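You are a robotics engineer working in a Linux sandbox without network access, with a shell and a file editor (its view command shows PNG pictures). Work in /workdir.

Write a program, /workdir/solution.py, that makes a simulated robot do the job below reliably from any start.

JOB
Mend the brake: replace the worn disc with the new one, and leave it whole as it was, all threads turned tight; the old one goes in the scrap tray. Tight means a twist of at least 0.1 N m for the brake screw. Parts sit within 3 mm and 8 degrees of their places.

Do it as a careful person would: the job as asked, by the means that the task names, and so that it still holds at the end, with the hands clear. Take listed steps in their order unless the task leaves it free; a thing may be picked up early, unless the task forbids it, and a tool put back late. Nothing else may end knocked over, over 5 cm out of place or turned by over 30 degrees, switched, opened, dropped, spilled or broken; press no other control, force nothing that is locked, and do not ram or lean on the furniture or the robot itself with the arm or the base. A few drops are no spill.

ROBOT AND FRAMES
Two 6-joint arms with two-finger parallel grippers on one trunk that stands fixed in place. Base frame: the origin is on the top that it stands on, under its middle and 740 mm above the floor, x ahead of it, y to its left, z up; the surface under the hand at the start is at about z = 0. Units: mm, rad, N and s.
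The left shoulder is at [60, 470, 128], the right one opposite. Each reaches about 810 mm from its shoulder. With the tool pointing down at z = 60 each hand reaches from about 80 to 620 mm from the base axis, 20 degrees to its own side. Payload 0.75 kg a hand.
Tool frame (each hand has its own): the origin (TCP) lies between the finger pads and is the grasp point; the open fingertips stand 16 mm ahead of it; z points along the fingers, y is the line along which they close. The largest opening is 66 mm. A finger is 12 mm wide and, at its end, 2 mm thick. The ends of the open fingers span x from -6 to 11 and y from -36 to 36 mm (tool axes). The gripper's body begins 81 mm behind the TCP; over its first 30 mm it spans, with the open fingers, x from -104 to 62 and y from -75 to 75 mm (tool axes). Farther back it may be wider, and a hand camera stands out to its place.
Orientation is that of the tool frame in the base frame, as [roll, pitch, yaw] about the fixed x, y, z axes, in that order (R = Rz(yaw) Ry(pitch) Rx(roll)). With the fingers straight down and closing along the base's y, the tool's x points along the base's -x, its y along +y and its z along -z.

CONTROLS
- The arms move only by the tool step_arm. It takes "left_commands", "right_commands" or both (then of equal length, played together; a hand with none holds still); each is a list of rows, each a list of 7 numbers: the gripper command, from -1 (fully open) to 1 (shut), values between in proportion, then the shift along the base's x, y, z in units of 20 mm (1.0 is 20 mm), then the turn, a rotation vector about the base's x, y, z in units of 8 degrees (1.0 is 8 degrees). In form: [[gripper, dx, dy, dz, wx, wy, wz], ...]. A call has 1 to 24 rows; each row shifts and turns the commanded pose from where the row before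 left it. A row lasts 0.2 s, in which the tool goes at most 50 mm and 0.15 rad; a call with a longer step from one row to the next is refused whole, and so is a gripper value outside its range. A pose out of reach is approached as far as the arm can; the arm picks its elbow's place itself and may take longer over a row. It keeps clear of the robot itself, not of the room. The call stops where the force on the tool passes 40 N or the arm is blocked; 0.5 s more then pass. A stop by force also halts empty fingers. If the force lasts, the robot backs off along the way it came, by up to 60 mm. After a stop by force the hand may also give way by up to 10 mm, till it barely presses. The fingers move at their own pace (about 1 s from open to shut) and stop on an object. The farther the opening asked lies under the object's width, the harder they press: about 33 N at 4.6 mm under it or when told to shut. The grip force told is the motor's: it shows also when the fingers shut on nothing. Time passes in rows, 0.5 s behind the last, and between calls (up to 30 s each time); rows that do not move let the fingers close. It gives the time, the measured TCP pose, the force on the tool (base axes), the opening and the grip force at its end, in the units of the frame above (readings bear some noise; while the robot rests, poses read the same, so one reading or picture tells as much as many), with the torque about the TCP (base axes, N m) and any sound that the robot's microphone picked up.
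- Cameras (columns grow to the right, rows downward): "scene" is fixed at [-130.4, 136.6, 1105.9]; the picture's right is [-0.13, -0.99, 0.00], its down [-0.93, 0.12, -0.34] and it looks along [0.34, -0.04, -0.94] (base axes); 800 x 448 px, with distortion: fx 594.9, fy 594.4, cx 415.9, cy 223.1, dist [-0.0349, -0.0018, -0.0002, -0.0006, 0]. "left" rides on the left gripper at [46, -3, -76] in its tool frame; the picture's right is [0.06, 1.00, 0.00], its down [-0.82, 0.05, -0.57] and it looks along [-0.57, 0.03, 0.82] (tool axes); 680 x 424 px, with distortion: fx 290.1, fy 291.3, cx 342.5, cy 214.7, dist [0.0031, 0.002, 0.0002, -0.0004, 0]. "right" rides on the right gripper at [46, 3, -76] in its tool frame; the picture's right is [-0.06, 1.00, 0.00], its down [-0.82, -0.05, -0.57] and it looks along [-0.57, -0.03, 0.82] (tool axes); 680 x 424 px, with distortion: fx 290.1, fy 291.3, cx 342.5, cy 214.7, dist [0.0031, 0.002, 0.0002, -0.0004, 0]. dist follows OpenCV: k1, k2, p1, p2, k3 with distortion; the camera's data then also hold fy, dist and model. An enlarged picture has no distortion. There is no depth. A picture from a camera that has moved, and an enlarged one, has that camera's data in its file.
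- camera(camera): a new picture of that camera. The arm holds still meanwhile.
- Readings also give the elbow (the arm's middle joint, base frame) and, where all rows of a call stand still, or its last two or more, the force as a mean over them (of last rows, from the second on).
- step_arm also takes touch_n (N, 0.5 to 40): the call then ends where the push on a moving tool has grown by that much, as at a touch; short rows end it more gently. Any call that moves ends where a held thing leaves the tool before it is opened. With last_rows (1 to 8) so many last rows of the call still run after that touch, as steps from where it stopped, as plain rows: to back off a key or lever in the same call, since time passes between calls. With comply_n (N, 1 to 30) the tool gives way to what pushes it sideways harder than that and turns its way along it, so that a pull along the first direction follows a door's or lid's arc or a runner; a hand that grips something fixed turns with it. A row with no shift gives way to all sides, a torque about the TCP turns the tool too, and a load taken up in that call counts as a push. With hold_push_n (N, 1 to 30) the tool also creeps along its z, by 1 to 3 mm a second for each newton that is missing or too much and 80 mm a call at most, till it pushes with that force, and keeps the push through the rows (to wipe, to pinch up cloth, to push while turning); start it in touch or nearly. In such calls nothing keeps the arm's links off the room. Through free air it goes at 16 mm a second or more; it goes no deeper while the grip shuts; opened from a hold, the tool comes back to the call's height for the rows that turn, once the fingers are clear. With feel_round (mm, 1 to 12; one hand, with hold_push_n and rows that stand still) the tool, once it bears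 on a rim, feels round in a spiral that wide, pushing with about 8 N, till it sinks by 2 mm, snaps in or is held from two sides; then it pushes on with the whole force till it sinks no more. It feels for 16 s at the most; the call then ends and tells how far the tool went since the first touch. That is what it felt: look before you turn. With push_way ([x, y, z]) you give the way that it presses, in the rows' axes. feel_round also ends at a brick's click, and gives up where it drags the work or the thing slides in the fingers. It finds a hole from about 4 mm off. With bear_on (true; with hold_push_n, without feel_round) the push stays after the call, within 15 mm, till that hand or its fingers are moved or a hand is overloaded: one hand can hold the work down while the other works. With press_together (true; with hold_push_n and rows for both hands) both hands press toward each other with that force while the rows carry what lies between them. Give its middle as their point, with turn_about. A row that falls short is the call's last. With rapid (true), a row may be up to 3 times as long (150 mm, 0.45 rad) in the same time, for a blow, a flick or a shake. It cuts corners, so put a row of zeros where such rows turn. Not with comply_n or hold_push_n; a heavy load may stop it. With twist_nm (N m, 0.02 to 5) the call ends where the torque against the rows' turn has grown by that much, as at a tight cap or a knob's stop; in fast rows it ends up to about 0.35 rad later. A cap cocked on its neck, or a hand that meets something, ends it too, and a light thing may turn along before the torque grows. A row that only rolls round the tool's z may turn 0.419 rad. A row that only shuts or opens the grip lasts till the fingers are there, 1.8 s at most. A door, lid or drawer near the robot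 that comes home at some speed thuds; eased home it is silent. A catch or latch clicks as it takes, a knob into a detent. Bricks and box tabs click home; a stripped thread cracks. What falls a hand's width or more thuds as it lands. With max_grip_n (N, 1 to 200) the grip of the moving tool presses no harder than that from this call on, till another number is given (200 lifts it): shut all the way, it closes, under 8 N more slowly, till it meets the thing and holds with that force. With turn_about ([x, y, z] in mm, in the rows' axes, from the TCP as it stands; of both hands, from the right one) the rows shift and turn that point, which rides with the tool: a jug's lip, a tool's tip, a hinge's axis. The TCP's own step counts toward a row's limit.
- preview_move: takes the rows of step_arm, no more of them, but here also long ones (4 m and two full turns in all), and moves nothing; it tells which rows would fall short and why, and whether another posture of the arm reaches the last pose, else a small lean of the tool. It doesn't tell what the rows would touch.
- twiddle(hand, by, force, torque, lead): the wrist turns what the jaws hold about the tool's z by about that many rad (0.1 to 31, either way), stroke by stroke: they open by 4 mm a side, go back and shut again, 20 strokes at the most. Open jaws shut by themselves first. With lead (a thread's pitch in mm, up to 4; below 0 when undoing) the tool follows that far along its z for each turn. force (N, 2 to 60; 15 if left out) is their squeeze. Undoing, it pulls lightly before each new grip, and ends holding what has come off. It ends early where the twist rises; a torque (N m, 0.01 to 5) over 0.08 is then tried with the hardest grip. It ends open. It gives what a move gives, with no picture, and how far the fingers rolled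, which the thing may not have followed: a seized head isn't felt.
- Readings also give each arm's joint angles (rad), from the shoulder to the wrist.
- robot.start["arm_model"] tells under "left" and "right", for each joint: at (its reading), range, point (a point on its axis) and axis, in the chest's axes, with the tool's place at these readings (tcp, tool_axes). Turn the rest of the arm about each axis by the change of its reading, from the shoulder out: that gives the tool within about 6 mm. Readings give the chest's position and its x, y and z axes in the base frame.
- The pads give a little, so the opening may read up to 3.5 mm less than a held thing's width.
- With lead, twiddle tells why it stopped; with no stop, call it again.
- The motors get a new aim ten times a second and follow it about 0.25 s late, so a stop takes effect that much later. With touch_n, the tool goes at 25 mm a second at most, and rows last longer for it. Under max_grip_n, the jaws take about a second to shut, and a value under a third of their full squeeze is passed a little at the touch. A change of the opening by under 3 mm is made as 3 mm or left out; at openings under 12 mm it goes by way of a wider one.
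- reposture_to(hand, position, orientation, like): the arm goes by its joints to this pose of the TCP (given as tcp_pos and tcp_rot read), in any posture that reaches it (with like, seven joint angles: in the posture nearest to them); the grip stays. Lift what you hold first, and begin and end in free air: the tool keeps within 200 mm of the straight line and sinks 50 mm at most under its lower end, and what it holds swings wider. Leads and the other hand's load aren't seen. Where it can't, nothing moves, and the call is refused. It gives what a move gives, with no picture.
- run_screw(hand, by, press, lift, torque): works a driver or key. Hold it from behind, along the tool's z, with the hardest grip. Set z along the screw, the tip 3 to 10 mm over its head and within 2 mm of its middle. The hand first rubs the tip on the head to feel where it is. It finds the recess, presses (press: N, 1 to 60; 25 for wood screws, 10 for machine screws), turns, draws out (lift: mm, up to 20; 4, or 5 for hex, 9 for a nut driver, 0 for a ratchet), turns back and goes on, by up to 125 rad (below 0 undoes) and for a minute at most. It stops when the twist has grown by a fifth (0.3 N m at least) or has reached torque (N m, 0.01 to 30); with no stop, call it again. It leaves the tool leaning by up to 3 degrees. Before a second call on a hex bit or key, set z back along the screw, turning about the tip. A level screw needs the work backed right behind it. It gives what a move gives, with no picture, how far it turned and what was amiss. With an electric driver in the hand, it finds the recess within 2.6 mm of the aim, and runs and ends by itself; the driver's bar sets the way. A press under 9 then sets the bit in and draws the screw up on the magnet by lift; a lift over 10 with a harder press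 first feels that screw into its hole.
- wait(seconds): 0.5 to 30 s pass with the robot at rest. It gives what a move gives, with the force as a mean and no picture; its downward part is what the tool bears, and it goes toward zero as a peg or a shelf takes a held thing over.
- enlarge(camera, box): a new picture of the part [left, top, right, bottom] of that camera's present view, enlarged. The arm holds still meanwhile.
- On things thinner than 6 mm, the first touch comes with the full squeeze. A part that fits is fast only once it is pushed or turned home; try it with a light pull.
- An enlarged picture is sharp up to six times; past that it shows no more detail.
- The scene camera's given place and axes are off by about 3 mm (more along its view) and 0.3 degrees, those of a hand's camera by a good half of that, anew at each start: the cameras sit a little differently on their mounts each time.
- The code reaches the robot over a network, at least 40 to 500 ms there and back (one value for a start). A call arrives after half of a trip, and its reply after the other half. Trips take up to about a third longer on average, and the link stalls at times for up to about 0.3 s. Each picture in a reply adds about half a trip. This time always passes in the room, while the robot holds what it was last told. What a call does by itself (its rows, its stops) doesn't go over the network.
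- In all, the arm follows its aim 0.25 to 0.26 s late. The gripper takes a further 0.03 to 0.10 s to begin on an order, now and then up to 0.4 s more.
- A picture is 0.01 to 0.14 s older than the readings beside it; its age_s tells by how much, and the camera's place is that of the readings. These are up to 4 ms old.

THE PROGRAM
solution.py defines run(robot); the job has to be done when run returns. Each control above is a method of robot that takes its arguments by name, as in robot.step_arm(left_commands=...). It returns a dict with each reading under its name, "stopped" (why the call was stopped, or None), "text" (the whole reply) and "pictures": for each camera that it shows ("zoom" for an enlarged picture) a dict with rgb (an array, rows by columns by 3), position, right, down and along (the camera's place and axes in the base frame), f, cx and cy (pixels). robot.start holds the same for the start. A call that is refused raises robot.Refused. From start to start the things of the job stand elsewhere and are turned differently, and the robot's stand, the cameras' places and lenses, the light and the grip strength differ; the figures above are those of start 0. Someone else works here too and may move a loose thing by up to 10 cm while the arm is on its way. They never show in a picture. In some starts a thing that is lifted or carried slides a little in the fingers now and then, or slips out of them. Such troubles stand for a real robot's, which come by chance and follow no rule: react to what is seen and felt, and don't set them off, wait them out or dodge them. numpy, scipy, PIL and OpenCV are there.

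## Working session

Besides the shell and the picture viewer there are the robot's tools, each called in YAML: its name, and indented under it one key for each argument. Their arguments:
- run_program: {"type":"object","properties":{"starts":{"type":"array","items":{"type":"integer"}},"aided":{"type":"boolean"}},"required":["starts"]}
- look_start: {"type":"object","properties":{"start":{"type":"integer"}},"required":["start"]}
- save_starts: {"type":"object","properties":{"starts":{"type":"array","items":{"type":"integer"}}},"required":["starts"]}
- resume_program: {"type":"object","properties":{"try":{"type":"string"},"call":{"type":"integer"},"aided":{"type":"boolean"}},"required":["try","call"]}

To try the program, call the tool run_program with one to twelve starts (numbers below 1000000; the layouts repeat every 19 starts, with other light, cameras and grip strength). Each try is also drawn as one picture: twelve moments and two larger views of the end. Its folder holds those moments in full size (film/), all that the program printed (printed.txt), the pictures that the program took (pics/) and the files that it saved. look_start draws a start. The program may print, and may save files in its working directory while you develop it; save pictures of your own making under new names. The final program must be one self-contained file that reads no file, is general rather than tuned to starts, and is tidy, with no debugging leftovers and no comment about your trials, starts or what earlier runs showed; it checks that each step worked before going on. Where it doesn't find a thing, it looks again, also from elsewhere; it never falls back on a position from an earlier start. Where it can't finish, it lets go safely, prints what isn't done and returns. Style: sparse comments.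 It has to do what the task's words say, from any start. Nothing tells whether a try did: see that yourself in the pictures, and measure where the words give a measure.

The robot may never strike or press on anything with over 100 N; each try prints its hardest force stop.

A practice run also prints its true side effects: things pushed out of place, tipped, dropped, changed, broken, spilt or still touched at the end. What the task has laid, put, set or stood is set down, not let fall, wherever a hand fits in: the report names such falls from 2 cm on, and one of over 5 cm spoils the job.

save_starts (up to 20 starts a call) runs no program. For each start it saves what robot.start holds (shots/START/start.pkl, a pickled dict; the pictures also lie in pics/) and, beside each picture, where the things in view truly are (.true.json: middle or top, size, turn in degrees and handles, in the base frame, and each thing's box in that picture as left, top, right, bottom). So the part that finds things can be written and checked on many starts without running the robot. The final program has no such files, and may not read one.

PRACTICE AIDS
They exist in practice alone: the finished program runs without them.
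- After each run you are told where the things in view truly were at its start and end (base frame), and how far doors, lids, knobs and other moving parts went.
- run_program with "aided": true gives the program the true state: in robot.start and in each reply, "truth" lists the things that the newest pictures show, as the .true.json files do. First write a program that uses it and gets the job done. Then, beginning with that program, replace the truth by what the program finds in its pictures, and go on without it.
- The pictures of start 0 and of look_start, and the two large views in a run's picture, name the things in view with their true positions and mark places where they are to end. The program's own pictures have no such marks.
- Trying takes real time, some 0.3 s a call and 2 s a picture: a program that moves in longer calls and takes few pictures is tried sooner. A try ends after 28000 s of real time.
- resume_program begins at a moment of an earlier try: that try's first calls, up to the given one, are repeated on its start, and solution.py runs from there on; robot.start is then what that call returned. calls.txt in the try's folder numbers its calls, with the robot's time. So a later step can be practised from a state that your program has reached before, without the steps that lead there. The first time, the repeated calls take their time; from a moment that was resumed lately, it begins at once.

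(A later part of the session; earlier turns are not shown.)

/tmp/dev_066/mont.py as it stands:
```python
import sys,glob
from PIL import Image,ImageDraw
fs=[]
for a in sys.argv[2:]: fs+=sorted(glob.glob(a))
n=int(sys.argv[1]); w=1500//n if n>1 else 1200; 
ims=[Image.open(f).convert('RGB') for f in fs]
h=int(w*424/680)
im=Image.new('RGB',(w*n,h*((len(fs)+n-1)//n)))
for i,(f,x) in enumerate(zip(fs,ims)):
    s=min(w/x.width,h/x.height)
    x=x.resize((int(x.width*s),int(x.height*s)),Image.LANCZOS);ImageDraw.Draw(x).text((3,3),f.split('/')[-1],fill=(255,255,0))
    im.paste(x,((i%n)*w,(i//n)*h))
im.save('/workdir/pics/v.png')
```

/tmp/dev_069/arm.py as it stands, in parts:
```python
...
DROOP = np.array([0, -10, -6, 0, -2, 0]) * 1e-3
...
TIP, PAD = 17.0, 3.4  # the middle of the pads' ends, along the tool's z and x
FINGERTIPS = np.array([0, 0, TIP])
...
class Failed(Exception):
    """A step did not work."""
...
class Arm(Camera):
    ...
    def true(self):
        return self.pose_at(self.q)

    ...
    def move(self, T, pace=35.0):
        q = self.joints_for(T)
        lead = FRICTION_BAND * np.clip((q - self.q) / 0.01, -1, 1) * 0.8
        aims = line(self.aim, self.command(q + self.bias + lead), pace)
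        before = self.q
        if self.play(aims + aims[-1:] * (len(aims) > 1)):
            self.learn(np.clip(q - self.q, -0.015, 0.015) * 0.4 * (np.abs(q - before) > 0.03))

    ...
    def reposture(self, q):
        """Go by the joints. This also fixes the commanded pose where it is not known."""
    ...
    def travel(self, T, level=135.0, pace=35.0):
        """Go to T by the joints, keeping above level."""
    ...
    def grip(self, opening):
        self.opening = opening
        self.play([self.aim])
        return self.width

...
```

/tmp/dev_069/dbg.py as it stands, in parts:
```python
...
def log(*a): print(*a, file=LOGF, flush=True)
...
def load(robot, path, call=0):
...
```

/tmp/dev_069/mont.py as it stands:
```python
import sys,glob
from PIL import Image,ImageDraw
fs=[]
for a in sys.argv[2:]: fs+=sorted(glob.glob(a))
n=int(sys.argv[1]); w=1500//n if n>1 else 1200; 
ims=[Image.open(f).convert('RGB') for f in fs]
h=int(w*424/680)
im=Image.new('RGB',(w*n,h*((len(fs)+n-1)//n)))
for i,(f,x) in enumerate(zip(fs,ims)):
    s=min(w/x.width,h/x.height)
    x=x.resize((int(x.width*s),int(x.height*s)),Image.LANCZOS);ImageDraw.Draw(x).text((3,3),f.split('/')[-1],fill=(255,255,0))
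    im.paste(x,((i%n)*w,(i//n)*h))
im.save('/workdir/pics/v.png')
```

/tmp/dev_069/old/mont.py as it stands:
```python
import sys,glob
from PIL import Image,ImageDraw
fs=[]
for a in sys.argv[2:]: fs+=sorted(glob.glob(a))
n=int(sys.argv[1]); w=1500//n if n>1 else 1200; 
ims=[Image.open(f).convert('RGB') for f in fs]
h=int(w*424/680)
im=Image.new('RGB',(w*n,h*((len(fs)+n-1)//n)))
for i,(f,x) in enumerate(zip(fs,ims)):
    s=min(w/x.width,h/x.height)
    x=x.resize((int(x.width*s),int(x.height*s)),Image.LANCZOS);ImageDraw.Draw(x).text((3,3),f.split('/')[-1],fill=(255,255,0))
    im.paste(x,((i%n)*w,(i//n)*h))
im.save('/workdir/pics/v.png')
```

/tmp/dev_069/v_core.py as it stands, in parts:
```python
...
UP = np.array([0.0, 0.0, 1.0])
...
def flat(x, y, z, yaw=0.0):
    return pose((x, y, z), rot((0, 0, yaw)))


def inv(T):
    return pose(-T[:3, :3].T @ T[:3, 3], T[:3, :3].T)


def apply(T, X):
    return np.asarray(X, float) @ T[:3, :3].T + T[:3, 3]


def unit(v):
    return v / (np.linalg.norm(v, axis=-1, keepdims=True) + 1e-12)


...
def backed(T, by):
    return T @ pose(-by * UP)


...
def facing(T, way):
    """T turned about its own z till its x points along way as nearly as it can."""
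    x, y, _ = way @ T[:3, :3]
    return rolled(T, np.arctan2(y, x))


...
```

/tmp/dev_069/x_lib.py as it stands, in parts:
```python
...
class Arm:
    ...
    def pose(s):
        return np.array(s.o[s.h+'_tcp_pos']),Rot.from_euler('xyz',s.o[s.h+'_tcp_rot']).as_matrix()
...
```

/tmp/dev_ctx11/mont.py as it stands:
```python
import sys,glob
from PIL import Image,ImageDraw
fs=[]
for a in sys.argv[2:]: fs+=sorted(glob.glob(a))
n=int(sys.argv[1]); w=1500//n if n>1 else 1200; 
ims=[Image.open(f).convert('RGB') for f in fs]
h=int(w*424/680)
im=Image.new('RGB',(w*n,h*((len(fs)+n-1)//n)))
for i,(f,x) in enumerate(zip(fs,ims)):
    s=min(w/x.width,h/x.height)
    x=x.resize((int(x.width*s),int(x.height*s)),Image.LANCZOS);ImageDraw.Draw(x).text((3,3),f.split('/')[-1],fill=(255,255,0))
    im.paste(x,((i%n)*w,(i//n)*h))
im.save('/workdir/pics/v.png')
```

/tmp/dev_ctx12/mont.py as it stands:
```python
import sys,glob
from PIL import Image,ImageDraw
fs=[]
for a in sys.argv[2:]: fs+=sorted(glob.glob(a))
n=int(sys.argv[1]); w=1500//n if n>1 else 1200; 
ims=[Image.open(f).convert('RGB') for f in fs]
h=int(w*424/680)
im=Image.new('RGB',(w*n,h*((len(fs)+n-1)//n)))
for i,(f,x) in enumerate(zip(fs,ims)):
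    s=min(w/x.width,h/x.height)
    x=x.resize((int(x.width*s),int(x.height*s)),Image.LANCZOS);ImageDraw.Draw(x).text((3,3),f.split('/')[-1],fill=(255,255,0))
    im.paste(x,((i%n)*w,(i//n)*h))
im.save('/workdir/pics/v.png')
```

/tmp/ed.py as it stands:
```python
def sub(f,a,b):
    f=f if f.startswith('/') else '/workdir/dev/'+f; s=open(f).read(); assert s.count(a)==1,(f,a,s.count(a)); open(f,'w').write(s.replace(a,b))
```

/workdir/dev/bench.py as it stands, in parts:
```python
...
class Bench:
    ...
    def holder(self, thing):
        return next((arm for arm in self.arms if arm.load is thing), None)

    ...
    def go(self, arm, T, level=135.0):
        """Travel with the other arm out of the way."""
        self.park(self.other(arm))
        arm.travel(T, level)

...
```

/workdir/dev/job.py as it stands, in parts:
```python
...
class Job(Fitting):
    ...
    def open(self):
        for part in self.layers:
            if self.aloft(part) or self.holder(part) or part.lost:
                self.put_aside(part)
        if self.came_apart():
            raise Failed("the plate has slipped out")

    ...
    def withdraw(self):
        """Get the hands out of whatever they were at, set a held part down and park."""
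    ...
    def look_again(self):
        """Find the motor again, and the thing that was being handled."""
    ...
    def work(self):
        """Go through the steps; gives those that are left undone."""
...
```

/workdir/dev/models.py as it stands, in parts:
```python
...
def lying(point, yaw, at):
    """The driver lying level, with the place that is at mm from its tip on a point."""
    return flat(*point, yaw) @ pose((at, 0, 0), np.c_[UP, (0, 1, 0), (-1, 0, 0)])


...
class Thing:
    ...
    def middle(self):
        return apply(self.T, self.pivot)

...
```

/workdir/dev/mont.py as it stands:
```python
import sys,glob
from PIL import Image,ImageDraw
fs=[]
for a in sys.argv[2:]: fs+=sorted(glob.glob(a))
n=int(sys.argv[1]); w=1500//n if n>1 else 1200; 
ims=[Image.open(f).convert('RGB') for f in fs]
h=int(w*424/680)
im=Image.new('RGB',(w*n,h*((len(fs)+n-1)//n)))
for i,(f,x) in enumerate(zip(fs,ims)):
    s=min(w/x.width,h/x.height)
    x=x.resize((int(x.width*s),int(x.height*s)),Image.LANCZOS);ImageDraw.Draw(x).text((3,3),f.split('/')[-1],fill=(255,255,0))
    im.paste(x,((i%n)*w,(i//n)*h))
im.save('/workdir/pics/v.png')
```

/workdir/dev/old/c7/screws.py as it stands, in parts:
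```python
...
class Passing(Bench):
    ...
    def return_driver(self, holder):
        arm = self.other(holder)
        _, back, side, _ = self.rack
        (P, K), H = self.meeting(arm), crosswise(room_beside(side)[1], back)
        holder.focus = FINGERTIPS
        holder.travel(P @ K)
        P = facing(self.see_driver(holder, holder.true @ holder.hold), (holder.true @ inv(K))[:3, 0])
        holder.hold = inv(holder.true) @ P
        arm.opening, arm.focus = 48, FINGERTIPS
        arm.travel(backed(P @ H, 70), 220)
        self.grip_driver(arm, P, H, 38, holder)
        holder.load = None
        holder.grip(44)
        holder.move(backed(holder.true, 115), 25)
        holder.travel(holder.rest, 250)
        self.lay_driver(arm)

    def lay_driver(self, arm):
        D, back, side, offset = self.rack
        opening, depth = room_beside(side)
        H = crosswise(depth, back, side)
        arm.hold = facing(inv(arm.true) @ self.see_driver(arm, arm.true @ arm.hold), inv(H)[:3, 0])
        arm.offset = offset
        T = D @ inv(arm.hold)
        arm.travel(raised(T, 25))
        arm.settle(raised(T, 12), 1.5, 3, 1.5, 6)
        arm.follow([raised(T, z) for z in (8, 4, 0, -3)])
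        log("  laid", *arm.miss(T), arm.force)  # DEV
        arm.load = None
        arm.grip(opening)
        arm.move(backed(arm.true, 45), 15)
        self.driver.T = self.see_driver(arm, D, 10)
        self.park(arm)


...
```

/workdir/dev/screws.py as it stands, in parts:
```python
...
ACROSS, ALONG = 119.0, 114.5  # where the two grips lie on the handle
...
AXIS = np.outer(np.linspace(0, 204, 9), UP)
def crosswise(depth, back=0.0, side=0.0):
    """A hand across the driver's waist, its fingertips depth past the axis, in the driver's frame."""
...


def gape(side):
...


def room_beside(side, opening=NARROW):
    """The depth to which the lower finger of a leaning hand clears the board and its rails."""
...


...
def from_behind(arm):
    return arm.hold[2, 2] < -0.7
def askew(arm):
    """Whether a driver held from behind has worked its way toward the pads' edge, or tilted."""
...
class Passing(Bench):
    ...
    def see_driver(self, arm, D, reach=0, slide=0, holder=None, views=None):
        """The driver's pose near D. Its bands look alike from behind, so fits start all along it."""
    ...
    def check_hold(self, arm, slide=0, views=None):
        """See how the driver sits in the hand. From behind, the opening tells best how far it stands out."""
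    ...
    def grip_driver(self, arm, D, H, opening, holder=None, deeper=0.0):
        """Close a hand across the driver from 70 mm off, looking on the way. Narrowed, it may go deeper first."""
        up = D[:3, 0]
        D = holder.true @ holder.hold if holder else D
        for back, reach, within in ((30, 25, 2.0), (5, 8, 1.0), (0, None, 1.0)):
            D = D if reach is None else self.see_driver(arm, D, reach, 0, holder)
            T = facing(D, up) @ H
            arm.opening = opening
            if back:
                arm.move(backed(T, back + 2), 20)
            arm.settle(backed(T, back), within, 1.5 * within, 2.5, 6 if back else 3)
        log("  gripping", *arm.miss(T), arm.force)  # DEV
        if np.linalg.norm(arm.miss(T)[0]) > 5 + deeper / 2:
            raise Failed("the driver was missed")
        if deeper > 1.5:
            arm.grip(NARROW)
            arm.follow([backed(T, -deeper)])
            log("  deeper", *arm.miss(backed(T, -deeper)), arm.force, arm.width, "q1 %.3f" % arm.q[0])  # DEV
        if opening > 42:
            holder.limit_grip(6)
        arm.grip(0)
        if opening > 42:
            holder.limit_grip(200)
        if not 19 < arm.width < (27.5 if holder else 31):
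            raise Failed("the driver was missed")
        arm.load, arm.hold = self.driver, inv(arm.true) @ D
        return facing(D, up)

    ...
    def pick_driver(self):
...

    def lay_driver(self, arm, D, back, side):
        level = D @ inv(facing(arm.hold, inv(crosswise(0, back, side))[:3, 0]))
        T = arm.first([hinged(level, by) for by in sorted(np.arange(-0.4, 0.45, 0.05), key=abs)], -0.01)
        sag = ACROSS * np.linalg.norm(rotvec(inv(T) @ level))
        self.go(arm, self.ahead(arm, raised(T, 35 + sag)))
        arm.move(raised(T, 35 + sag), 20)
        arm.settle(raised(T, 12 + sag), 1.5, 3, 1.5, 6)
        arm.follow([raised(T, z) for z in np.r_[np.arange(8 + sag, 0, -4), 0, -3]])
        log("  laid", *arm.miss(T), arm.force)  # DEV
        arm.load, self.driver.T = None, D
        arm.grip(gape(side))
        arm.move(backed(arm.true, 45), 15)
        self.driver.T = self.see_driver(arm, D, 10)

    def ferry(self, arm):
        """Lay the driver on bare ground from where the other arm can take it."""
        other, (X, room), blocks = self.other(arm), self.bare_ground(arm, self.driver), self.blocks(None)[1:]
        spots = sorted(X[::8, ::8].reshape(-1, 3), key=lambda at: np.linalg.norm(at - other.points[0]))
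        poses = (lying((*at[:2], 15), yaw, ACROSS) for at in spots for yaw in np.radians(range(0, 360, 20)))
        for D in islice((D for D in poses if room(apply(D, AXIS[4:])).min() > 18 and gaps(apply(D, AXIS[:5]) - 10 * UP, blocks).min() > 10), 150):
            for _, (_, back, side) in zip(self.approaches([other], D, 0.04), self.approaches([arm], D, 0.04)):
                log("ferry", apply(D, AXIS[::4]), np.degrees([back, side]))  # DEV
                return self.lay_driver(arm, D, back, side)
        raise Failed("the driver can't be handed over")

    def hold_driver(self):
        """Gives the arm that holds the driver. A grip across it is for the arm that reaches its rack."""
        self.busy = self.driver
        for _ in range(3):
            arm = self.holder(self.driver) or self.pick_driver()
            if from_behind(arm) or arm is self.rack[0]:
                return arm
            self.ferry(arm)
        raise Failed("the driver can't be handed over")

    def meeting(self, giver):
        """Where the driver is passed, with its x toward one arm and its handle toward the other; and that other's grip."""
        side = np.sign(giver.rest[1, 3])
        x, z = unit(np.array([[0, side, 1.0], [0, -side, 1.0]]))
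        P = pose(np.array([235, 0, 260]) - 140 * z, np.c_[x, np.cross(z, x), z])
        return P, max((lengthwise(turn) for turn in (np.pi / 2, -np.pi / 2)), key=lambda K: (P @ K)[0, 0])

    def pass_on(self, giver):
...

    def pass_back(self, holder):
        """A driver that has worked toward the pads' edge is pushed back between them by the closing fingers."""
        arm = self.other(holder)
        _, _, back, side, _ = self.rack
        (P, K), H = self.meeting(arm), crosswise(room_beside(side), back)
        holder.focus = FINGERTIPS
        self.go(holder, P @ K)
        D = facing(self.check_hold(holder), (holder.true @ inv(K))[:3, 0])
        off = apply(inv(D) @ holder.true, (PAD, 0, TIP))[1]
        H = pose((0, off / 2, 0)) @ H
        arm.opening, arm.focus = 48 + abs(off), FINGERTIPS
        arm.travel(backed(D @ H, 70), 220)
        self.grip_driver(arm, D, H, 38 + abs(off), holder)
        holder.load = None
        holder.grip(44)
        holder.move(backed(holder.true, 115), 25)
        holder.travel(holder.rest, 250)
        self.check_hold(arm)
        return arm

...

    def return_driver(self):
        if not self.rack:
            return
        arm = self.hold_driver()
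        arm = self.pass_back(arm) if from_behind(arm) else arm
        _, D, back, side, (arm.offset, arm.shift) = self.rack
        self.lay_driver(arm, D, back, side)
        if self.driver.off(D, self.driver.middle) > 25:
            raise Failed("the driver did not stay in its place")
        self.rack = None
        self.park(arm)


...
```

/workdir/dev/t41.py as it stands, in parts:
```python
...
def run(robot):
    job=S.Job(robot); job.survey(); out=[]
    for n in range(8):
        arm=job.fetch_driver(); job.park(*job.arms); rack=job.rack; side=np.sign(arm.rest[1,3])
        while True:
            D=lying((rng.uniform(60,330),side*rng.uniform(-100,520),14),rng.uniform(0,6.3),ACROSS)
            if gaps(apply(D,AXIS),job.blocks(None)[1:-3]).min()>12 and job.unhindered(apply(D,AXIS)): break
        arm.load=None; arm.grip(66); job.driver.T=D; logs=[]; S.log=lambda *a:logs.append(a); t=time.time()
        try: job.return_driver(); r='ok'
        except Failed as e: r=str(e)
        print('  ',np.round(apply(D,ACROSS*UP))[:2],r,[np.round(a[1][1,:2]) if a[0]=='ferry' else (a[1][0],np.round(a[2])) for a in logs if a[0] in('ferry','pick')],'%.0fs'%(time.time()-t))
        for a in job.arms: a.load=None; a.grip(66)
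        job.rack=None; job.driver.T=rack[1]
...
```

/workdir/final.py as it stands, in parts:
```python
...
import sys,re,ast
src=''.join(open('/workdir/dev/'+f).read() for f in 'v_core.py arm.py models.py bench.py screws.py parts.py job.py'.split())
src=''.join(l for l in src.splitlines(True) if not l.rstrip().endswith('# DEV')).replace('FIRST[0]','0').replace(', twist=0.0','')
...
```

```bash
cd /workdir && cat > /tmp/e2.py <<'E'
import sys,re; sys.path.insert(0,'/tmp')
from ed import sub
s=open('/workdir/dev/screws.py').read()
a=s.index('    def ferry(self, arm):'); b=s.index('    def meeting(self, giver):')
s=s[:a]+'''    def hold_driver(self):
        """Gives the arm that holds the driver. A grip across it is for the arm that reaches its rack."""
        self.busy = self.driver
        arm = self.holder(self.driver) or self.pick_driver()
        return arm if from_behind(arm) or arm is self.rack[0] else self.hand_over(arm)

'''+s[b:]
a=s.index('    def pass_back(self, holder):'); b=s.index('    def return_driver(self):')
s=s[:a]+'''    def take_across(self, holder, D, H, opening):
        arm = self.other(holder)
        arm.opening, arm.focus = opening + 10, FINGERTIPS
        arm.travel(backed(D @ H, 70), 220)
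        self.grip_driver(arm, D, H, opening, holder)
        wide, far = (44, 115) if from_behind(holder) else (36, 55)
        holder.load = None
        holder.grip(wide)
        holder.move(backed(holder.true, far), 25)
        holder.travel(holder.rest, 250)
        self.check_hold(arm)
        return arm

    def pass_back(self, holder):
        """A driver that has worked toward the pads' edge is pushed back between them by the closing fingers."""
        _, _, back, side, _ = self.rack
        (P, K), holder.focus = self.meeting(self.other(holder)), FINGERTIPS
        self.go(holder, P @ K)
        D = facing(self.check_hold(holder), (holder.true @ inv(K))[:3, 0])
        off = apply(inv(D) @ holder.true, (PAD, 0, TIP))[1]
        return self.take_across(holder, D, pose((0, off / 2, 0)) @ crosswise(room_beside(side), back), 38 + abs(off))

    def hand_over(self, holder):
        """From one grip across the driver to another, farther up its handle."""
        side = np.sign(holder.rest[1, 3])
        own, other = (unit(np.array([0, way * side, 0.85])) for way in (1, -1))
        self.go(holder, facing(lying((200, 0, 270), 0, ACROSS), own) @ inv(facing(holder.hold, -UP)))
        D = facing(self.check_hold(holder), other)
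        farther = 40 + 40 * np.clip(-holder.hold[2, 2], 0, 0.5)
        return self.take_across(holder, D, pose(farther * UP) @ crosswise(6), 42)

    def fetch_driver(self):
        """Gives the arm that holds the driver ready for turning. A grip across it that has swung or is off its waist is taken anew."""
        arm = self.holder(self.driver)
        swung = arm and not from_behind(arm) and self.check_hold(arm)[:3, 2] @ arm.true[:3, 2] < -0.4
        arm = self.hold_driver()
        if swung or not from_behind(arm) and apply(inv(arm.hold), FINGERTIPS)[2] > ACROSS + 18:
            self.return_driver()
            arm = self.hold_driver()
        if from_behind(arm) and askew(arm):
            arm = self.pass_back(arm)
        return arm if from_behind(arm) else self.pass_on(arm)

'''+s[b:]
open('/workdir/dev/screws.py','w').write(s)
sub('screws.py','(27.5 if holder else 31)','(27.5 if holder and from_behind(holder) else 32)')
sub('screws.py','''    def lay_driver(self, arm, D, back, side):
        level''','''    def lay_driver(self, arm):
        _, D, back, side, (arm.offset, arm.shift) = self.rack
        level''')
sub('screws.py','''        arm.grip(gape(side))
        arm.move(backed(arm.true, 45), 15)
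        self.driver.T = self.see_driver(arm, D, 10)
''','''        arm.grip(max(gape(side), arm.width + 6))
        arm.move(backed(arm.true, 45), 15)
        self.driver.T = self.see_driver(arm, D, 10)
        if self.driver.off(D, self.driver.middle) > 25:
            raise Failed("the driver did not stay in its place")
''')
sub('screws.py','''        _, D, back, side, (arm.offset, arm.shift) = self.rack
        self.lay_driver(arm, D, back, side)
        if self.driver.off(D, self.driver.middle) > 25:
            raise Failed("the driver did not stay in its place")
        self.rack = None''','''        self.lay_driver(arm)
        self.rack = None''')
E
python /tmp/e2.py && sed -i "s/\[np.round(a\[1\]\[1,:2\]) if a\[0\]=='ferry' else (a\[1\]\[0\],np.round(a\[2\])) for a in logs if a\[0\] in('ferry','pick')\]/[(a[1][0],np.round(a[2]).tolist()) for a in logs if a[0]=='pick'],[np.round(a[1]).tolist() for a in logs if a[0]=='  laid'],robot.notes/; s/range(8)/range(3)/" dev/t41.py && ./mk.sh "" bench.py screws.py parts.py job.py && time python dev/t41.py $(seq 0 18) 2>&1 | cut -c1-200
```

```text
   [ 198. -489.] ok [('r', [0.0, -9.0])] [[-0.0, 0.0, 3.0]] [] 1s
   [182.  17.] ok [('l', [0.0, -12.0])] [[0.0, 1.0, 2.0]] [] 0s
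   [ 320. -349.] ok [('r', [0.0, -1.0])] [[0.0, -1.0, 3.0]] [] 1s
== layout 0 sim 404 s, 255 calls, cpu 3 s {1: 0.0, -1: 0.0} []
   [199.  28.] ok [('l', [5.0, -11.0])] [[1.0, -1.0, 3.0]] [] 0s
   [112.  49.] ok [('l', [0.0, 18.0])] [[-0.0, 1.0, 2.0]] [] 0s
   [ 293. -443.] ok [('r', [0.0, 0.0])] [[-0.0, 1.0, 2.0]] [] 1s
== layout 1 sim 374 s, 239 calls, cpu 3 s {1: 0.0, -1: 0.0} []
   [ 254. -418.] ok [('r', [0.0, 0.0])] [[-0.0, 1.0, 2.0]] [] 1s
   [ 283. -449.] ok [('r', [0.0, 0.0])] [[-0.0, 1.0, 2.0]] [] 1s
   [284.  61.] ok [('l', [10.0, -16.0])] [[-1.0, 1.0, 2.0]] [] 0s
== layout 2 sim 392 s, 254 calls, cpu 3 s {1: 0.0, -1: 0.0} []
   [80. 60.] the driver is out of reach [] [] [] 0s
   [218. 421.] ok [('l', [0.0, 0.0])] [[-1.0, -0.0, 3.0]] [] 1s
   [90. 26.] ok [('r', [0.0, -33.0])] [[-1.0, -2.0, 2.0]] [] 1s
== layout 3 sim 369 s, 232 calls, cpu 4 s {1: 0.0, -1: 0.0} []
   [145. -94.] ok [('r', [0.0, 12.0])] [[-0.0, 1.0, 1.0]] [] 1s
   [ 322. -380.] ok [('r', [0.0, 0.0])] [[-0.0, 1.0, 2.0]] [] 1s
   [ 265. -270.] ok [('r', [0.0, 0.0])] [[-0.0, 0.0, 2.0]] [] 1s
== layout 4 sim 429 s, 274 calls, cpu 4 s {1: 0.0, -1: 0.0} []
   [ 197. -387.] ok [('r', [0.0, -2.0])] [[-0.0, 1.0, 3.0]] [] 0s
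   [289.  23.] ok [('l', [0.0, 0.0])] [[-1.0, 1.0, 2.0]] [] 1s
   [ 143. -145.] ok [('r', [0.0, 0.0])] [[0.0, 1.0, 2.0]] [] 1s
== layout 5 sim 393 s, 252 calls, cpu 4 s {1: 0.0, -1: 0.0} []
   [193. 502.] ok [('l', [0.0, -9.0])] [[0.0, 0.0, 3.0]] [] 1s
   [224. 400.] ok [('l', [0.0, 0.0])] [[0.0, -2.0, 1.0]] [] 1s
   [158. 372.] ok [('l', [0.0, -9.0])] [[0.0, 1.0, 3.0]] [] 1s
== layout 6 sim 424 s, 276 calls, cpu 3 s {1: 0.0, -1: 0.0} []
   [ 181. -131.] ok [('r', [0.0, 3.0])] [[0.0, 0.0, 3.0]] [] 1s
   [ 293. -354.] ok [('r', [0.0, 1.0])] [[-0.0, 1.0, 2.0]] [] 1s
   [ 318. -394.] ok [('r', [0.0, 0.0])] [[0.0, 0.0, 3.0]] [] 0s
== layout 7 sim 439 s, 276 calls, cpu 4 s {1: 0.0, -1: 0.0} []
   [ 288. -482.] ok [('r', [0.0, 0.0])] [[0.0, 1.0, 2.0]] [] 1s
   [ 118. -157.] ok [('r', [10.0, 13.0])] [[0.0, 1.0, 2.0]] [] 1s
   [ 320. -367.] ok [('r', [0.0, 0.0])] [[1.0, 0.0, 3.0]] [] 1s
== layout 8 sim 431 s, 272 calls, cpu 3 s {1: 0.0, -1: 0.0} []
   [ 278. -388.] ok [('r', [0.0, 0.0])] [[-0.0, 1.0, 2.0]] [] 0s
   [ 241. -330.] ok [('r', [0.0, 0.0])] [[0.0, 0.0, 3.0]] [] 0s
   [ 234. -487.] ok [('r', [0.0, 0.0])] [[0.0, 1.0, 2.0]] [] 1s
== layout 9 sim 419 s, 269 calls, cpu 3 s {1: 0.0, -1: 0.0} []
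   [316. 302.] ok [('l', [0.0, -25.0])] [[-1.0, -0.0, 3.0]] [] 1s
   [159. -64.] ok [('r', [0.0, 3.0])] [[-3.0, -4.0, 2.0]] [] 1s
   [279. 473.] ok [('l', [0.0, 0.0])] [[-1.0, -2.0, 3.0]] [] 1s
== layout 10 sim 437 s, 270 calls, cpu 4 s {1: 0.0, -1: 0.0} []
   [ 115. -119.] ok [('r', [10.0, 5.0])] [[1.0, -1.0, 3.0]] [] 1s
   [ 247. -416.] ok [('r', [0.0, 0.0])] [[-0.0, 1.0, 1.0]] [] 1s
   [ 315. -404.] ok [('r', [0.0, 0.0])] [[1.0, -0.0, 3.0]] [] 0s
== layout 11 sim 424 s, 272 calls, cpu 3 s {1: 0.0, -1: 0.0} []
   [280. 189.] ok [('r', [30.0, 24.0])] [[-0.0, -1.0, 2.0]] [] 1s
   [256. 438.] ok [('l', [0.0, 0.0])] [[-0.0, 0.0, 3.0]] [] 0s
   [212. 439.] ok [('l', [0.0, -3.0])] [[0.0, 0.0, 3.0]] [] 1s
== layout 12 sim 405 s, 256 calls, cpu 4 s {1: 0.0, -1: 0.0} []
   [ 308. -431.] ok [('r', [0.0, 0.0])] [[-1.0, 1.0, 2.0]] [] 0s
   [ 253. -498.] ok [('r', [0.0, 0.0])] [[1.0, 0.0, 3.0]] [] 1s
   [ 252. -348.] ok [('r', [0.0, 0.0])] [[0.0, 1.0, 2.0]] [] 0s
== layout 13 sim 422 s, 269 calls, cpu 3 s {1: 0.0, -1: 0.0} []
   [300. 462.] ok [('l', [0.0, 0.0])] [[-0.0, 0.0, 3.0]] [] 1s
   [ 86. 133.] ok [('l', [5.0, -27.0])] [[-0.0, -0.0, 2.0]] [] 1s
   [65. 79.] ok [('l', [0.0, 28.0])] [[-0.0, -1.0, 2.0]] [] 1s
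== layout 14 sim 455 s, 288 calls, cpu 4 s {1: 0.0, -1: 0.0} []
   [204. 125.] ok [('l', [15.0, 4.0])] [[-0.0, 1.0, 3.0]] [] 1s
   [311. 442.] ok [('l', [0.0, 0.0])] [[-1.0, -2.0, 2.0]] [] 1s
   [67.  4.] ok [('r', [0.0, 35.0])] [[-0.0, -1.0, 2.0]] [] 1s
== layout 15 sim 414 s, 266 calls, cpu 4 s {1: 0.0, -1: 0.0} []
   [ 300. -355.] ok [('r', [0.0, 0.0])] [[-0.0, 1.0, 2.0]] [] 1s
   [ 191. -192.] ok [('l', [20.0, 28.0])] [[0.0, 1.0, 2.0]] [] 0s
   [  97. -163.] ok [('r', [15.0, 0.0])] [[-0.0, 1.0, 2.0]] [] 1s
== layout 16 sim 408 s, 260 calls, cpu 4 s {1: 0.0, -1: 0.0} []
   [ 224. -352.] ok [('r', [0.0, 0.0])] [[0.0, 1.0, 2.0]] [] 0s
   [ 313. -459.] ok [('r', [0.0, 0.0])] [[-1.0, 2.0, 1.0]] [] 0s
   [ 273. -211.] ok [('r', [10.0, 0.0])] [[0.0, 1.0, 2.0]] [] 1s
== layout 17 sim 418 s, 270 calls, cpu 3 s {1: 0.0, -1: 0.0} []
   [ 232. -121.] ok [('r', [0.0, 0.0])] [[-0.0, 0.0, 2.0]] [] 0s
   [ 196. -477.] ok [('r', [0.0, -9.0])] [[0.0, 0.0, 2.0]] [] 1s
   [ 256. -200.] ok [('r', [0.0, 0.0])] [[-1.0, 0.0, 2.0]] [] 0s
== layout 18 sim 424 s, 272 calls, cpu 3 s {1: 0.0, -1: 0.0} []
real	1m8.278s
user	1m6.477s
sys	0m0.859s
```

```bash
cd /workdir && grep -n "TROUBLE\|saved" runs/072_start99/log.txt | cut -c1-160 | head -20; grep -n -B12 "TROUBLE" runs/072_start99/log.txt | head -40 | cut -c1-170; cat dev/note.py
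```

```text
10:saved step1 at 26 t 42.2
127:saved step2 at 219 t 343.2
145:TROUBLE laying the driver down the driver slipped out of the hand 405.0
170:TROUBLE laying the driver down the driver is not where it should be 492.3
189:TROUBLE laying the driver down the driver is not where it should be 581.1
208:TROUBLE laying the driver down the driver is not where it should be 669.0
227:TROUBLE laying the driver down the driver is not where it should be 757.2
246:TROUBLE laying the driver down the driver is not where it should be 846.0
265:TROUBLE laying the driver down the driver is not where it should be 934.5
133-  fit new disc 1.00 279 [-26.06 246.59  13.07] [ 0.83 -0.52  0.94] [0.06 0.04 1.9 ]
134-take new disc [ 0.3  -0.55  0.22] [0.01 0.32 0.21] [-0.1 -0.3  3.3] 374.1
135-   gripped 44.5 [ 0.85 -0.72  0.21] [-0.01  0.08  0.28] [-0.59 -0.26  3.53]
136-   lifted [0. 0. 0.] [0. 0. 0.] [-0.59 -0.26  3.53]
137-  fit new disc 0.99 258 [-29.53 249.91  53.76] [-1.81 -0.01  0.54] [0.57 0.36 0.15]
138-       lower [ -2.23   2.24 -34.9 ] [-0.1 -1.   1.7] L 331 step 4.3 borne -0.9
139-       lower [ -0.8    1.03 -29.78] [ 0.2 -0.3  2.4] L 331 step 4.3 borne -0.2
140-       lower [  0.07  -0.5  -24.76] [-0.4  1.2  1.1] L 331 step 4.3 borne -1.5
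141-       lower [  2.24  -1.35 -21.56] [-3.   1.7  4.4] L 331 step 4.3 borne 1.8
142-       lower [  2.3   -1.28 -21.61] [-3.   4.  10.1] L 331 step 4.3 borne 7.5
143-   down [ 2.3  -1.28  3.39] [-3.   4.  10.1]
144-  fit new disc 1.00 212 [202.4  158.06   3.63] [ 0.62  0.77 -0.97] [-1.56  0.66  0.18]
145:TROUBLE laying the driver down the driver slipped out of the hand 405.0
--
158-    ~~~~~~~^^^^^^^^^^^^^^^
159-  File "solution.py", line 1151, in go
160-    arm.travel(T, level)
161-    ~~~~~~~~~~^^^^^^^^^^
162-  File "solution.py", line 756, in travel
163-    if self.play(aims[1:] + aims[-1:]) or np.linalg.norm(self.tip - tip_of(self.pose_at(last))) < 25:
164-       ~~~~~~~~~^^^^^^^^^^^^^^^^^^^^^^
165-  File "solution.py", line 661, in play
166-    raise Failed(f"the {lost.name} slipped out of the hand")
167-<run_path>.Failed: the driver slipped out of the hand
168-  fit motor 0.85 238 [124.14  21.04  94.27] [ 18.61 -12.86   4.27] [-0.22 -0.27  0.18]
169-  driver 0.35 39 7 [-103.32   15.39  141.71   -7.92   18.8    78.5 ] roll -8 w 65.8 492.3
170:TROUBLE laying the driver down the driver is not where it should be 492.3
--
177-    ~~~~~~~~~~~~~~~~~~^^
178-  File "solution.py", line 1409, in return_driver
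179-    arm = self.holder(self.driver) or self.pick_driver()
180-                                      ~~~~~~~~~~~~~~~~^^
181-  File "solution.py", line 1329, in pick_driver
182-    D = facing(self.see_driver(arm, D, 25), UP)
183-               ~~~~~~~~~~~~~~~^^^^^^^^^^^^
184-  File "solution.py", line 1267, in see_driver
185-    raise Failed("the driver is not where it should be")
186-<run_path>.Failed: the driver is not where it should be
187-  fit motor 0.85 238 [124.6   21.34  94.07] [ 19.06 -12.55   4.07] [-0.26 -0.2  -0.14]
188-  driver 0.34 38 7 [-101.44   17.31  141.5    -6.88   19.04   76.95] roll -7 w 65.8 581.1


import pickle, json  # DEV
np.set_printoptions(precision=2, suppress=True, linewidth=170)  # DEV
VERBOSE = [0]; LOG = []; MOVES = open("moves.txt", "w")
def note(arm, *a):
    if not a:
        LOG.append(dict(side=arm.side, t=arm.reply["clock"], aim=arm.solve(arm.aim, arm.q), q=arm.q, F=arm.force, M=np.array(arm.reply[arm.side+"_torque"]), J=arm.forward(arm.q, True)[1], tw=arm.twist, text=arm.reply["text"], w=arm.width, tip=arm.tip))
        d = LOG[-1]; print(d["side"][0], "%.1f" % d["t"], "c-q", (d["aim"] - d["q"]) * 1000, "q", np.round(d["q"] * 1000, 1), "bias", arm.bias * 1000, "F", d["F"], "tip", d["tip"], "w", d["w"], file=MOVES, flush=True)
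        extra = [l for l in arm.reply["text"].split("\n") if not l.startswith(("left_", "right_", "clock", "chest", "left joints allow", "right joints allow", "stops so far"))]
        if extra or arm.stopped:
            print("   !!", arm.reply["clock"], arm.stopped, [l for l in extra if arm.stopped is None or arm.stopped not in l])
    elif VERBOSE[0] or a[0] in ("unsettled", "lower"):
        log("      ", *a)
def show(arm, tag=""):
    print(tag, "t", arm.reply["clock"], "tip", arm.tip, "lean %.1f" % lean(arm.true), "F", arm.force, "tw %.2f" % arm.twist, "w", arm.width, arm.reply[arm.side + "_grasp_force"])
def truth(o, name):
    return [t for t in o["truth"] if t["name"] == name and "centre" in t]
```

```bash
cd /workdir && cat > dev/x30.py <<'E'



def run(robot):
    job = load(robot, "072_start99/step2", 255)
    job.front = 70 + max(job.motor.middle[0], 170)
    for arm in job.arms:
        if arm.load:
            job.driver.T = arm.true @ arm.hold
        arm.load = None
        arm.reposture(arm.q + DROOP)
    job.new.T = flat(202.4, 158.06, 4)
    job.busy = job.driver
    job.withdraw()
    job.look_again()
    log("driver", job.driver.lost, apply(job.driver.T, AXIS[::4]))
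    job.steps = job.steps[:2] + [("fetch", lambda: log("fetched", job.fetch_driver().side))] + job.steps[2:3]
    FIRST[0] = 2
    print(job.work())
E
./mk.sh "" bench.py screws.py parts.py job.py x30.py
```

```text
(no output)
```

resume_program:
  try: "072_start99"
  call: 255
  aided: true

```text
start 99: the program ran to its end; ended at 742 s after 207 calls; force stops 0; side effects: none; picture: runs/073_start99/film.png
truly, at the start (base frame, mm): joint motor middle [125.0, 18.0, 52.0], turned -95.0 degrees; new disc middle [-32.0, 234.0, 13.0], turned 162.0 degrees; pressure plate middle [125.0, 18.0, 88.0], turned -95.0 degrees; green magnet housing middle [125.0, 18.0, 102.0], turned -95.0 degrees; brake screw middle [122.0, -16.0, 96.0], turned -95.0 degrees; worn disc middle [125.0, 18.0, 80.0], turned -95.0 degrees; scrap tray top [12.0, -242.0, 4.0], turned -110.0 degrees; brake leaflet middle [379.0, 23.0, 133.0], turned -94.0 degrees; cross screwdriver middle [103.0, 225.0, 24.0], turned -102.0 degrees; scrap tray middle [12.0, -242.0, 15.0], turned -110.0 degrees; repair board middle [25.0, 242.0, 9.0], turned -102.0 degrees
truly, at the end (base frame, mm): joint motor middle [125.0, 18.0, 52.0], turned -95.0 degrees; new disc middle [189.0, 146.0, 4.0], turned -142.0 degrees; pressure plate middle [125.0, 18.0, 88.0], turned -95.0 degrees; green magnet housing middle [125.0, 18.0, 102.0], turned -95.0 degrees; brake screw middle [128.0, 52.0, 100.0], turned 162.0 degrees; brake screw middle [122.0, -15.0, 100.0], turned 91.0 degrees; worn disc middle [125.0, 18.0, 80.0], turned -95.0 degrees; scrap tray top [12.0, -242.0, 4.0], turned -110.0 degrees; cross screwdriver middle [437.0, -129.0, 15.0], turned -45.0 degrees; brake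 leaflet middle [336.0, 163.0, 133.0], turned -100.0 degrees; scrap tray middle [12.0, -242.0, 15.0], turned -110.0 degrees; repair board middle [25.0, 242.0, 9.0], turned -102.0 degrees
fetch: the driver was missed
fetch: the driver was missed
fetch: the driver was missed
fetch: the driver was missed
fetch: the driver was missed
fetch: the driver was missed
   !! 742.2 stopped in row 14 (right hand): the held thing left the tool; the commanded pose is now the measured one ['heard: thud']
fetch: the driver slipped out of the hand
['fetch', 'laying the driver down']
```

```bash
cd /workdir && grep -v "^  File\|^    [a-zA-Z~^]\|Traceback\|run_path" runs/073_start99/log.txt | cut -c1-190 | head -70; ls runs/073_start99 runs/073_start99/pics | head -30
```

```text
  fit motor 0.89 249 [123.92  20.88  94.36] [ 18.38 -13.01   4.36] [-0.2  -0.31  0.29]
  fit driver 0.29 29 [ 281.96 -522.16   27.64] [-22.11   2.24   3.64] [10.59 -0.39  0.29]
  fit driver 0.71 90 [ 310.01 -515.01   21.53] [ 11.15 -20.61  -2.47] [12.6   2.66  0.77]
driver False [[ 383.58 -384.49   14.42]
 [ 333.56 -473.25   19.26]
 [ 283.53 -562.     24.1 ]]
  driver 0.82 73 1 [-88.16 -25.34  99.81  26.31 -22.72 100.78] roll -7 w 66.0 491.2
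pick right [0. 0.] 35.0 10.0 10.0
  driver 0.82 77 1 [-87.87 -24.11  89.04  26.57 -21.61  92.16] roll 3 w 66.0 491.2
  driver 0.79 103 7 [-115.76    2.25   45.88   -1.4     2.26   40.22] roll 13 w 35.0 494.1
       unsettled [ 0.52  0.19 -2.87] [ 0.05 -0.34  0.04]
  gripping [ 0.52  0.19 -2.87] [ 0.05 -0.34  0.04] [-9.8  2.6 23.1]
  driver 0.80 102 5 [-116.13   -3.91   10.18   -1.7     0.02   10.13] roll 42 w 21.8 501.9
  driver 0.84 110 1 [-115.42   -3.82    2.67   -1.08    0.15    7.24] roll 8 w 21.8 511.0
  driver 0.87 103 1 [-150.43   -0.32   77.56  -35.97   -2.84   79.18] roll 8 w 51.5 517.5
  driver 0.81 117 5 [-156.53   -3.02   38.11  -42.03   -2.37   39.11] roll -10 w 41.5 519.8
  gripping [-0.28  0.48 -0.23] [ 0.68 -0.24 -0.1 ] [-0.8  0.4  2.7]
TROUBLE fetch the driver was missed 524.1
                                                                  ~~~~~~~~~~~~~~~~^^
                                                               ~~~~~~~~~~~~~~^^^^^
           ~~~~~~~~~~~~~~~~^^^^^^^^^^^^^^^^^^^^^^^^^^^^^^^^^^^^^^^^^^^^^^^^^^
  fit motor 0.86 242 [124.13  20.82  94.32] [ 18.59 -13.07   4.32] [-0.28 -0.21 -0.12]
  driver 0.88 117 1 [-114.76   -2.38   -3.65   -0.55   -0.02    4.24] roll 8 w 21.7 540.3
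  driver 0.89 117 1 [-114.22   -2.4    -2.23    0.12    0.03    3.36] roll 6 w 21.7 548.7
  driver 0.85 101 1 [-151.34   10.45   80.32  -36.92    6.18   80.4 ] roll -3 w 51.6 555.1
  driver 0.83 111 5 [-155.07   -0.76   40.53  -40.57   -1.13   40.41] roll 4 w 41.6 556.7
  gripping [-0.72  0.05  0.11] [-0.1  -0.22  0.34] [-0.1  3.7 -4.3]
TROUBLE fetch the driver was missed 562.4
                                                                  ~~~~~~~~~~~~~~~~^^
                                                               ~~~~~~~~~~~~~~^^^^^
           ~~~~~~~~~~~~~~~~^^^^^^^^^^^^^^^^^^^^^^^^^^^^^^^^^^^^^^^^^^^^^^^^^^
  fit motor 0.85 237 [124.66  21.43  94.05] [ 19.12 -12.46   4.05] [-0.24 -0.23 -0.1 ]
  driver 0.95 125 1 [-114.31   -2.14   -1.92    0.05    0.01    3.28] roll 1 w 21.6 577.3
  driver 0.92 121 1 [-114.26   -2.07   -0.82    0.15   -0.01    3.23] roll 3 w 21.6 587.2
  driver 0.87 94 1 [-148.38   10.42   82.08  -33.97    7.13   78.97] roll -2 w 52.0 593.5
  driver 0.80 111 5 [-157.34    1.02   37.6   -42.96    1.22   42.84] roll -18 w 42.0 595.8
       unsettled [0.54 1.59 1.05] [ 0.38 -0.51  0.32]
  gripping [0.54 1.59 1.05] [ 0.38 -0.51  0.32] [-1.3  3.4  0.5]
TROUBLE fetch the driver was missed 601.6
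                                                                  ~~~~~~~~~~~~~~~~^^
                                                               ~~~~~~~~~~~~~~^^^^^
           ~~~~~~~~~~~~~~~~^^^^^^^^^^^^^^^^^^^^^^^^^^^^^^^^^^^^^^^^^^^^^^^^^^
  fit motor 0.83 231 [124.27  21.    94.23] [ 18.74 -12.89   4.23] [ -0.32   0.36 179.92]
  driver 0.87 115 1 [-115.     -1.84   -2.79   -0.72   -0.      3.96] roll 10 w 21.6 618.0
  driver 0.90 119 1 [-114.48   -1.78   -1.28   -0.08    0.05    3.2 ] roll 6 w 21.6 626.5
  driver 0.84 101 1 [-152.69   13.34   79.7   -38.3     8.93   81.98] roll -5 w 51.8 632.8
  driver 0.76 108 7 [-154.38    3.04   43.07  -39.89    2.64   41.75] roll -1 w 41.8 635.8
       unsettled [-0.31 -0.11 -0.5 ] [ 0.21 -0.25  0.5 ]
  gripping [-0.31 -0.11 -0.5 ] [ 0.21 -0.25  0.5 ] [-1.2  3.9 -4. ]
TROUBLE fetch the driver was missed 642.0
                                                                  ~~~~~~~~~~~~~~~~^^
                                                               ~~~~~~~~~~~~~~^^^^^
           ~~~~~~~~~~~~~~~~^^^^^^^^^^^^^^^^^^^^^^^^^^^^^^^^^^^^^^^^^^^^^^^^^^
  fit motor 0.85 239 [124.6   21.41  94.08] [ 19.06 -12.48   4.08] [-0.22 -0.28 -0.01]
  driver 0.92 120 1 [-114.65   -1.5    -0.92   -0.22   -0.02    2.97] roll 6 w 21.5 657.9
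  driver 0.92 120 1 [-114.52   -1.45   -0.13   -0.07    0.02    2.83] roll 2 w 21.5 667.4
  driver 0.82 94 1 [-149.92    8.74   83.36  -35.5     5.35   80.59] roll -5 w 52.0 673.6
  driver 0.79 113 7 [-154.86   -0.15   38.03  -40.39    0.29   40.67] roll -1 w 42.0 675.1
  gripping [ 0.91 -0.62  1.42] [ 0.03 -0.32  0.45] [ 0.4  1.3 -2.1]
TROUBLE fetch the driver was missed 681.3
                                                                  ~~~~~~~~~~~~~~~~^^
                                                               ~~~~~~~~~~~~~~^^^^^
           ~~~~~~~~~~~~~~~~^^^^^^^^^^^^^^^^^^^^^^^^^^^^^^^^^^^^^^^^^^^^^^^^^^
  fit motor 0.82 230 [124.55  21.29  94.09] [ 19.01 -12.6    4.09] [-0.25 -0.2  -0.13]
  driver 0.91 120 1 [-114.62   -1.08   -2.22   -0.24   -0.03    2.95] roll 5 w 21.5 697.3
  driver 0.93 123 1 [-114.51   -1.     -1.89   -0.11   -0.04    2.74] roll 4 w 21.5 706.8
  driver 0.87 103 1 [-151.02    7.85   79.89  -36.57    4.27   79.82] roll -8 w 51.9 713.1
  driver 0.79 114 7 [-153.94   -1.67   46.34  -39.68   -1.44   38.91] roll 16 w 41.9 715.4
  gripping [-0.07  0.83 -0.15] [0.88 0.04 0.36] [-0.3 -2.8  1.8]
TROUBLE fetch the driver was missed 720.4
runs/073_start99:
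calls.txt
film
film.png
log.txt
moves.txt
pics
printed.txt
solution.py

runs/073_start99/pics:
300_scene.json
300_scene.png
301_zoom.json
301_zoom.png
304_right.json
304_right.png
305_zoom.json
305_zoom.png
309_right.json
309_right.png
312_scene.json
312_scene.png
316_left.json
316_left.png
324_right.json
324_right.png
327_right.json
327_right.png
333_left.json
```

View /workdir/runs/073_start99/film.png

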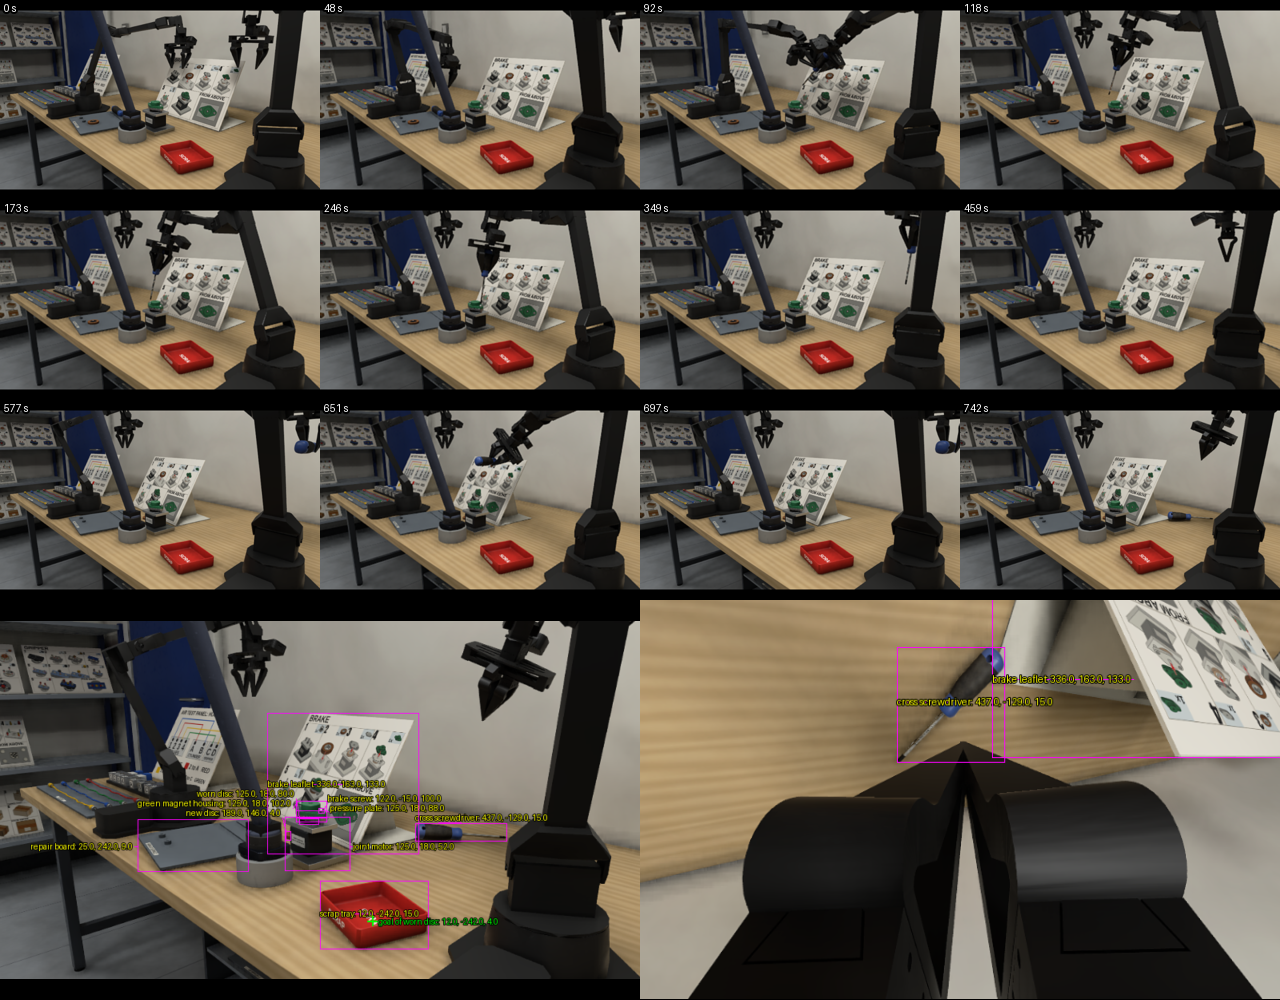

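```bash
cd /workdir && awk '$2>500 && $2<530' runs/073_start99/moves.txt | sed 's/c-q.*bias[^]]*]//' | cut -c1-150; grep -c leaflet runs/072_start95/printed.txt; python dev/mont.py 2 runs/073_start99/pics/3{12_scene,24_right,27_right,33_left}.png $(ls runs/073_start99/pics/33[4-9]_left.png | head -2)
```

```text
r 501.1  F [ 0.5  0.7 -4.4] tip [ 335.94 -523.     40.96] w 21.8
r 501.9  F [-2.  -0.7 -1.4] tip [ 336.28 -522.89   41.28] w 21.8
r 507.6  F [-3.8 -5.5 -3.2] tip [ 332.39 -127.12  217.14] w 21.8
r 510.2  F [-2.1 -5.7 -3.6] tip [203.66  -0.23 259.81] w 21.8
r 511.0  F [-1.1 -6.6 -4.4] tip [202.9    4.08 260.14] w 21.8
l 516.5  F [1.  1.  2.3] tip [164.98  51.48 311.73] w 51.5
l 517.5  F [-0.7  1.   2. ] tip [164.41  48.42 306.29] w 51.5
l 519.0  F [ 0.5  5.2 -2.3] tip [158.96  19.93 278.64] w 41.5
l 519.8  F [-0.3  1.7 -1.4] tip [159.18  17.51 281.62] w 41.5
l 521.5  F [-1.1  5.8 -1.6] tip [160.36   0.47 266.4 ] w 41.5
l 522.4  F [ 0.7 -0.2  0. ] tip [159.87  -1.58 269.31] w 41.5
l 523.1  F [-0.8  0.4  2.7] tip [160.68  -5.97 264.94] w 41.5
l 524.1  F [0.07 1.14 2.23] tip [160.15  -6.4  264.31] w 32.6
l 525.1  F [ 1.11 -0.71  2.56] tip [160.77  -6.68 263.98] w 42.6
l 527.3  F [ 0.  -2.6 -1.5] tip [157.47  84.64 335.03] w 42.6
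0ls: cannot access 'runs/073_start99/pics/33[4-9]_left.png': No such file or directory
```

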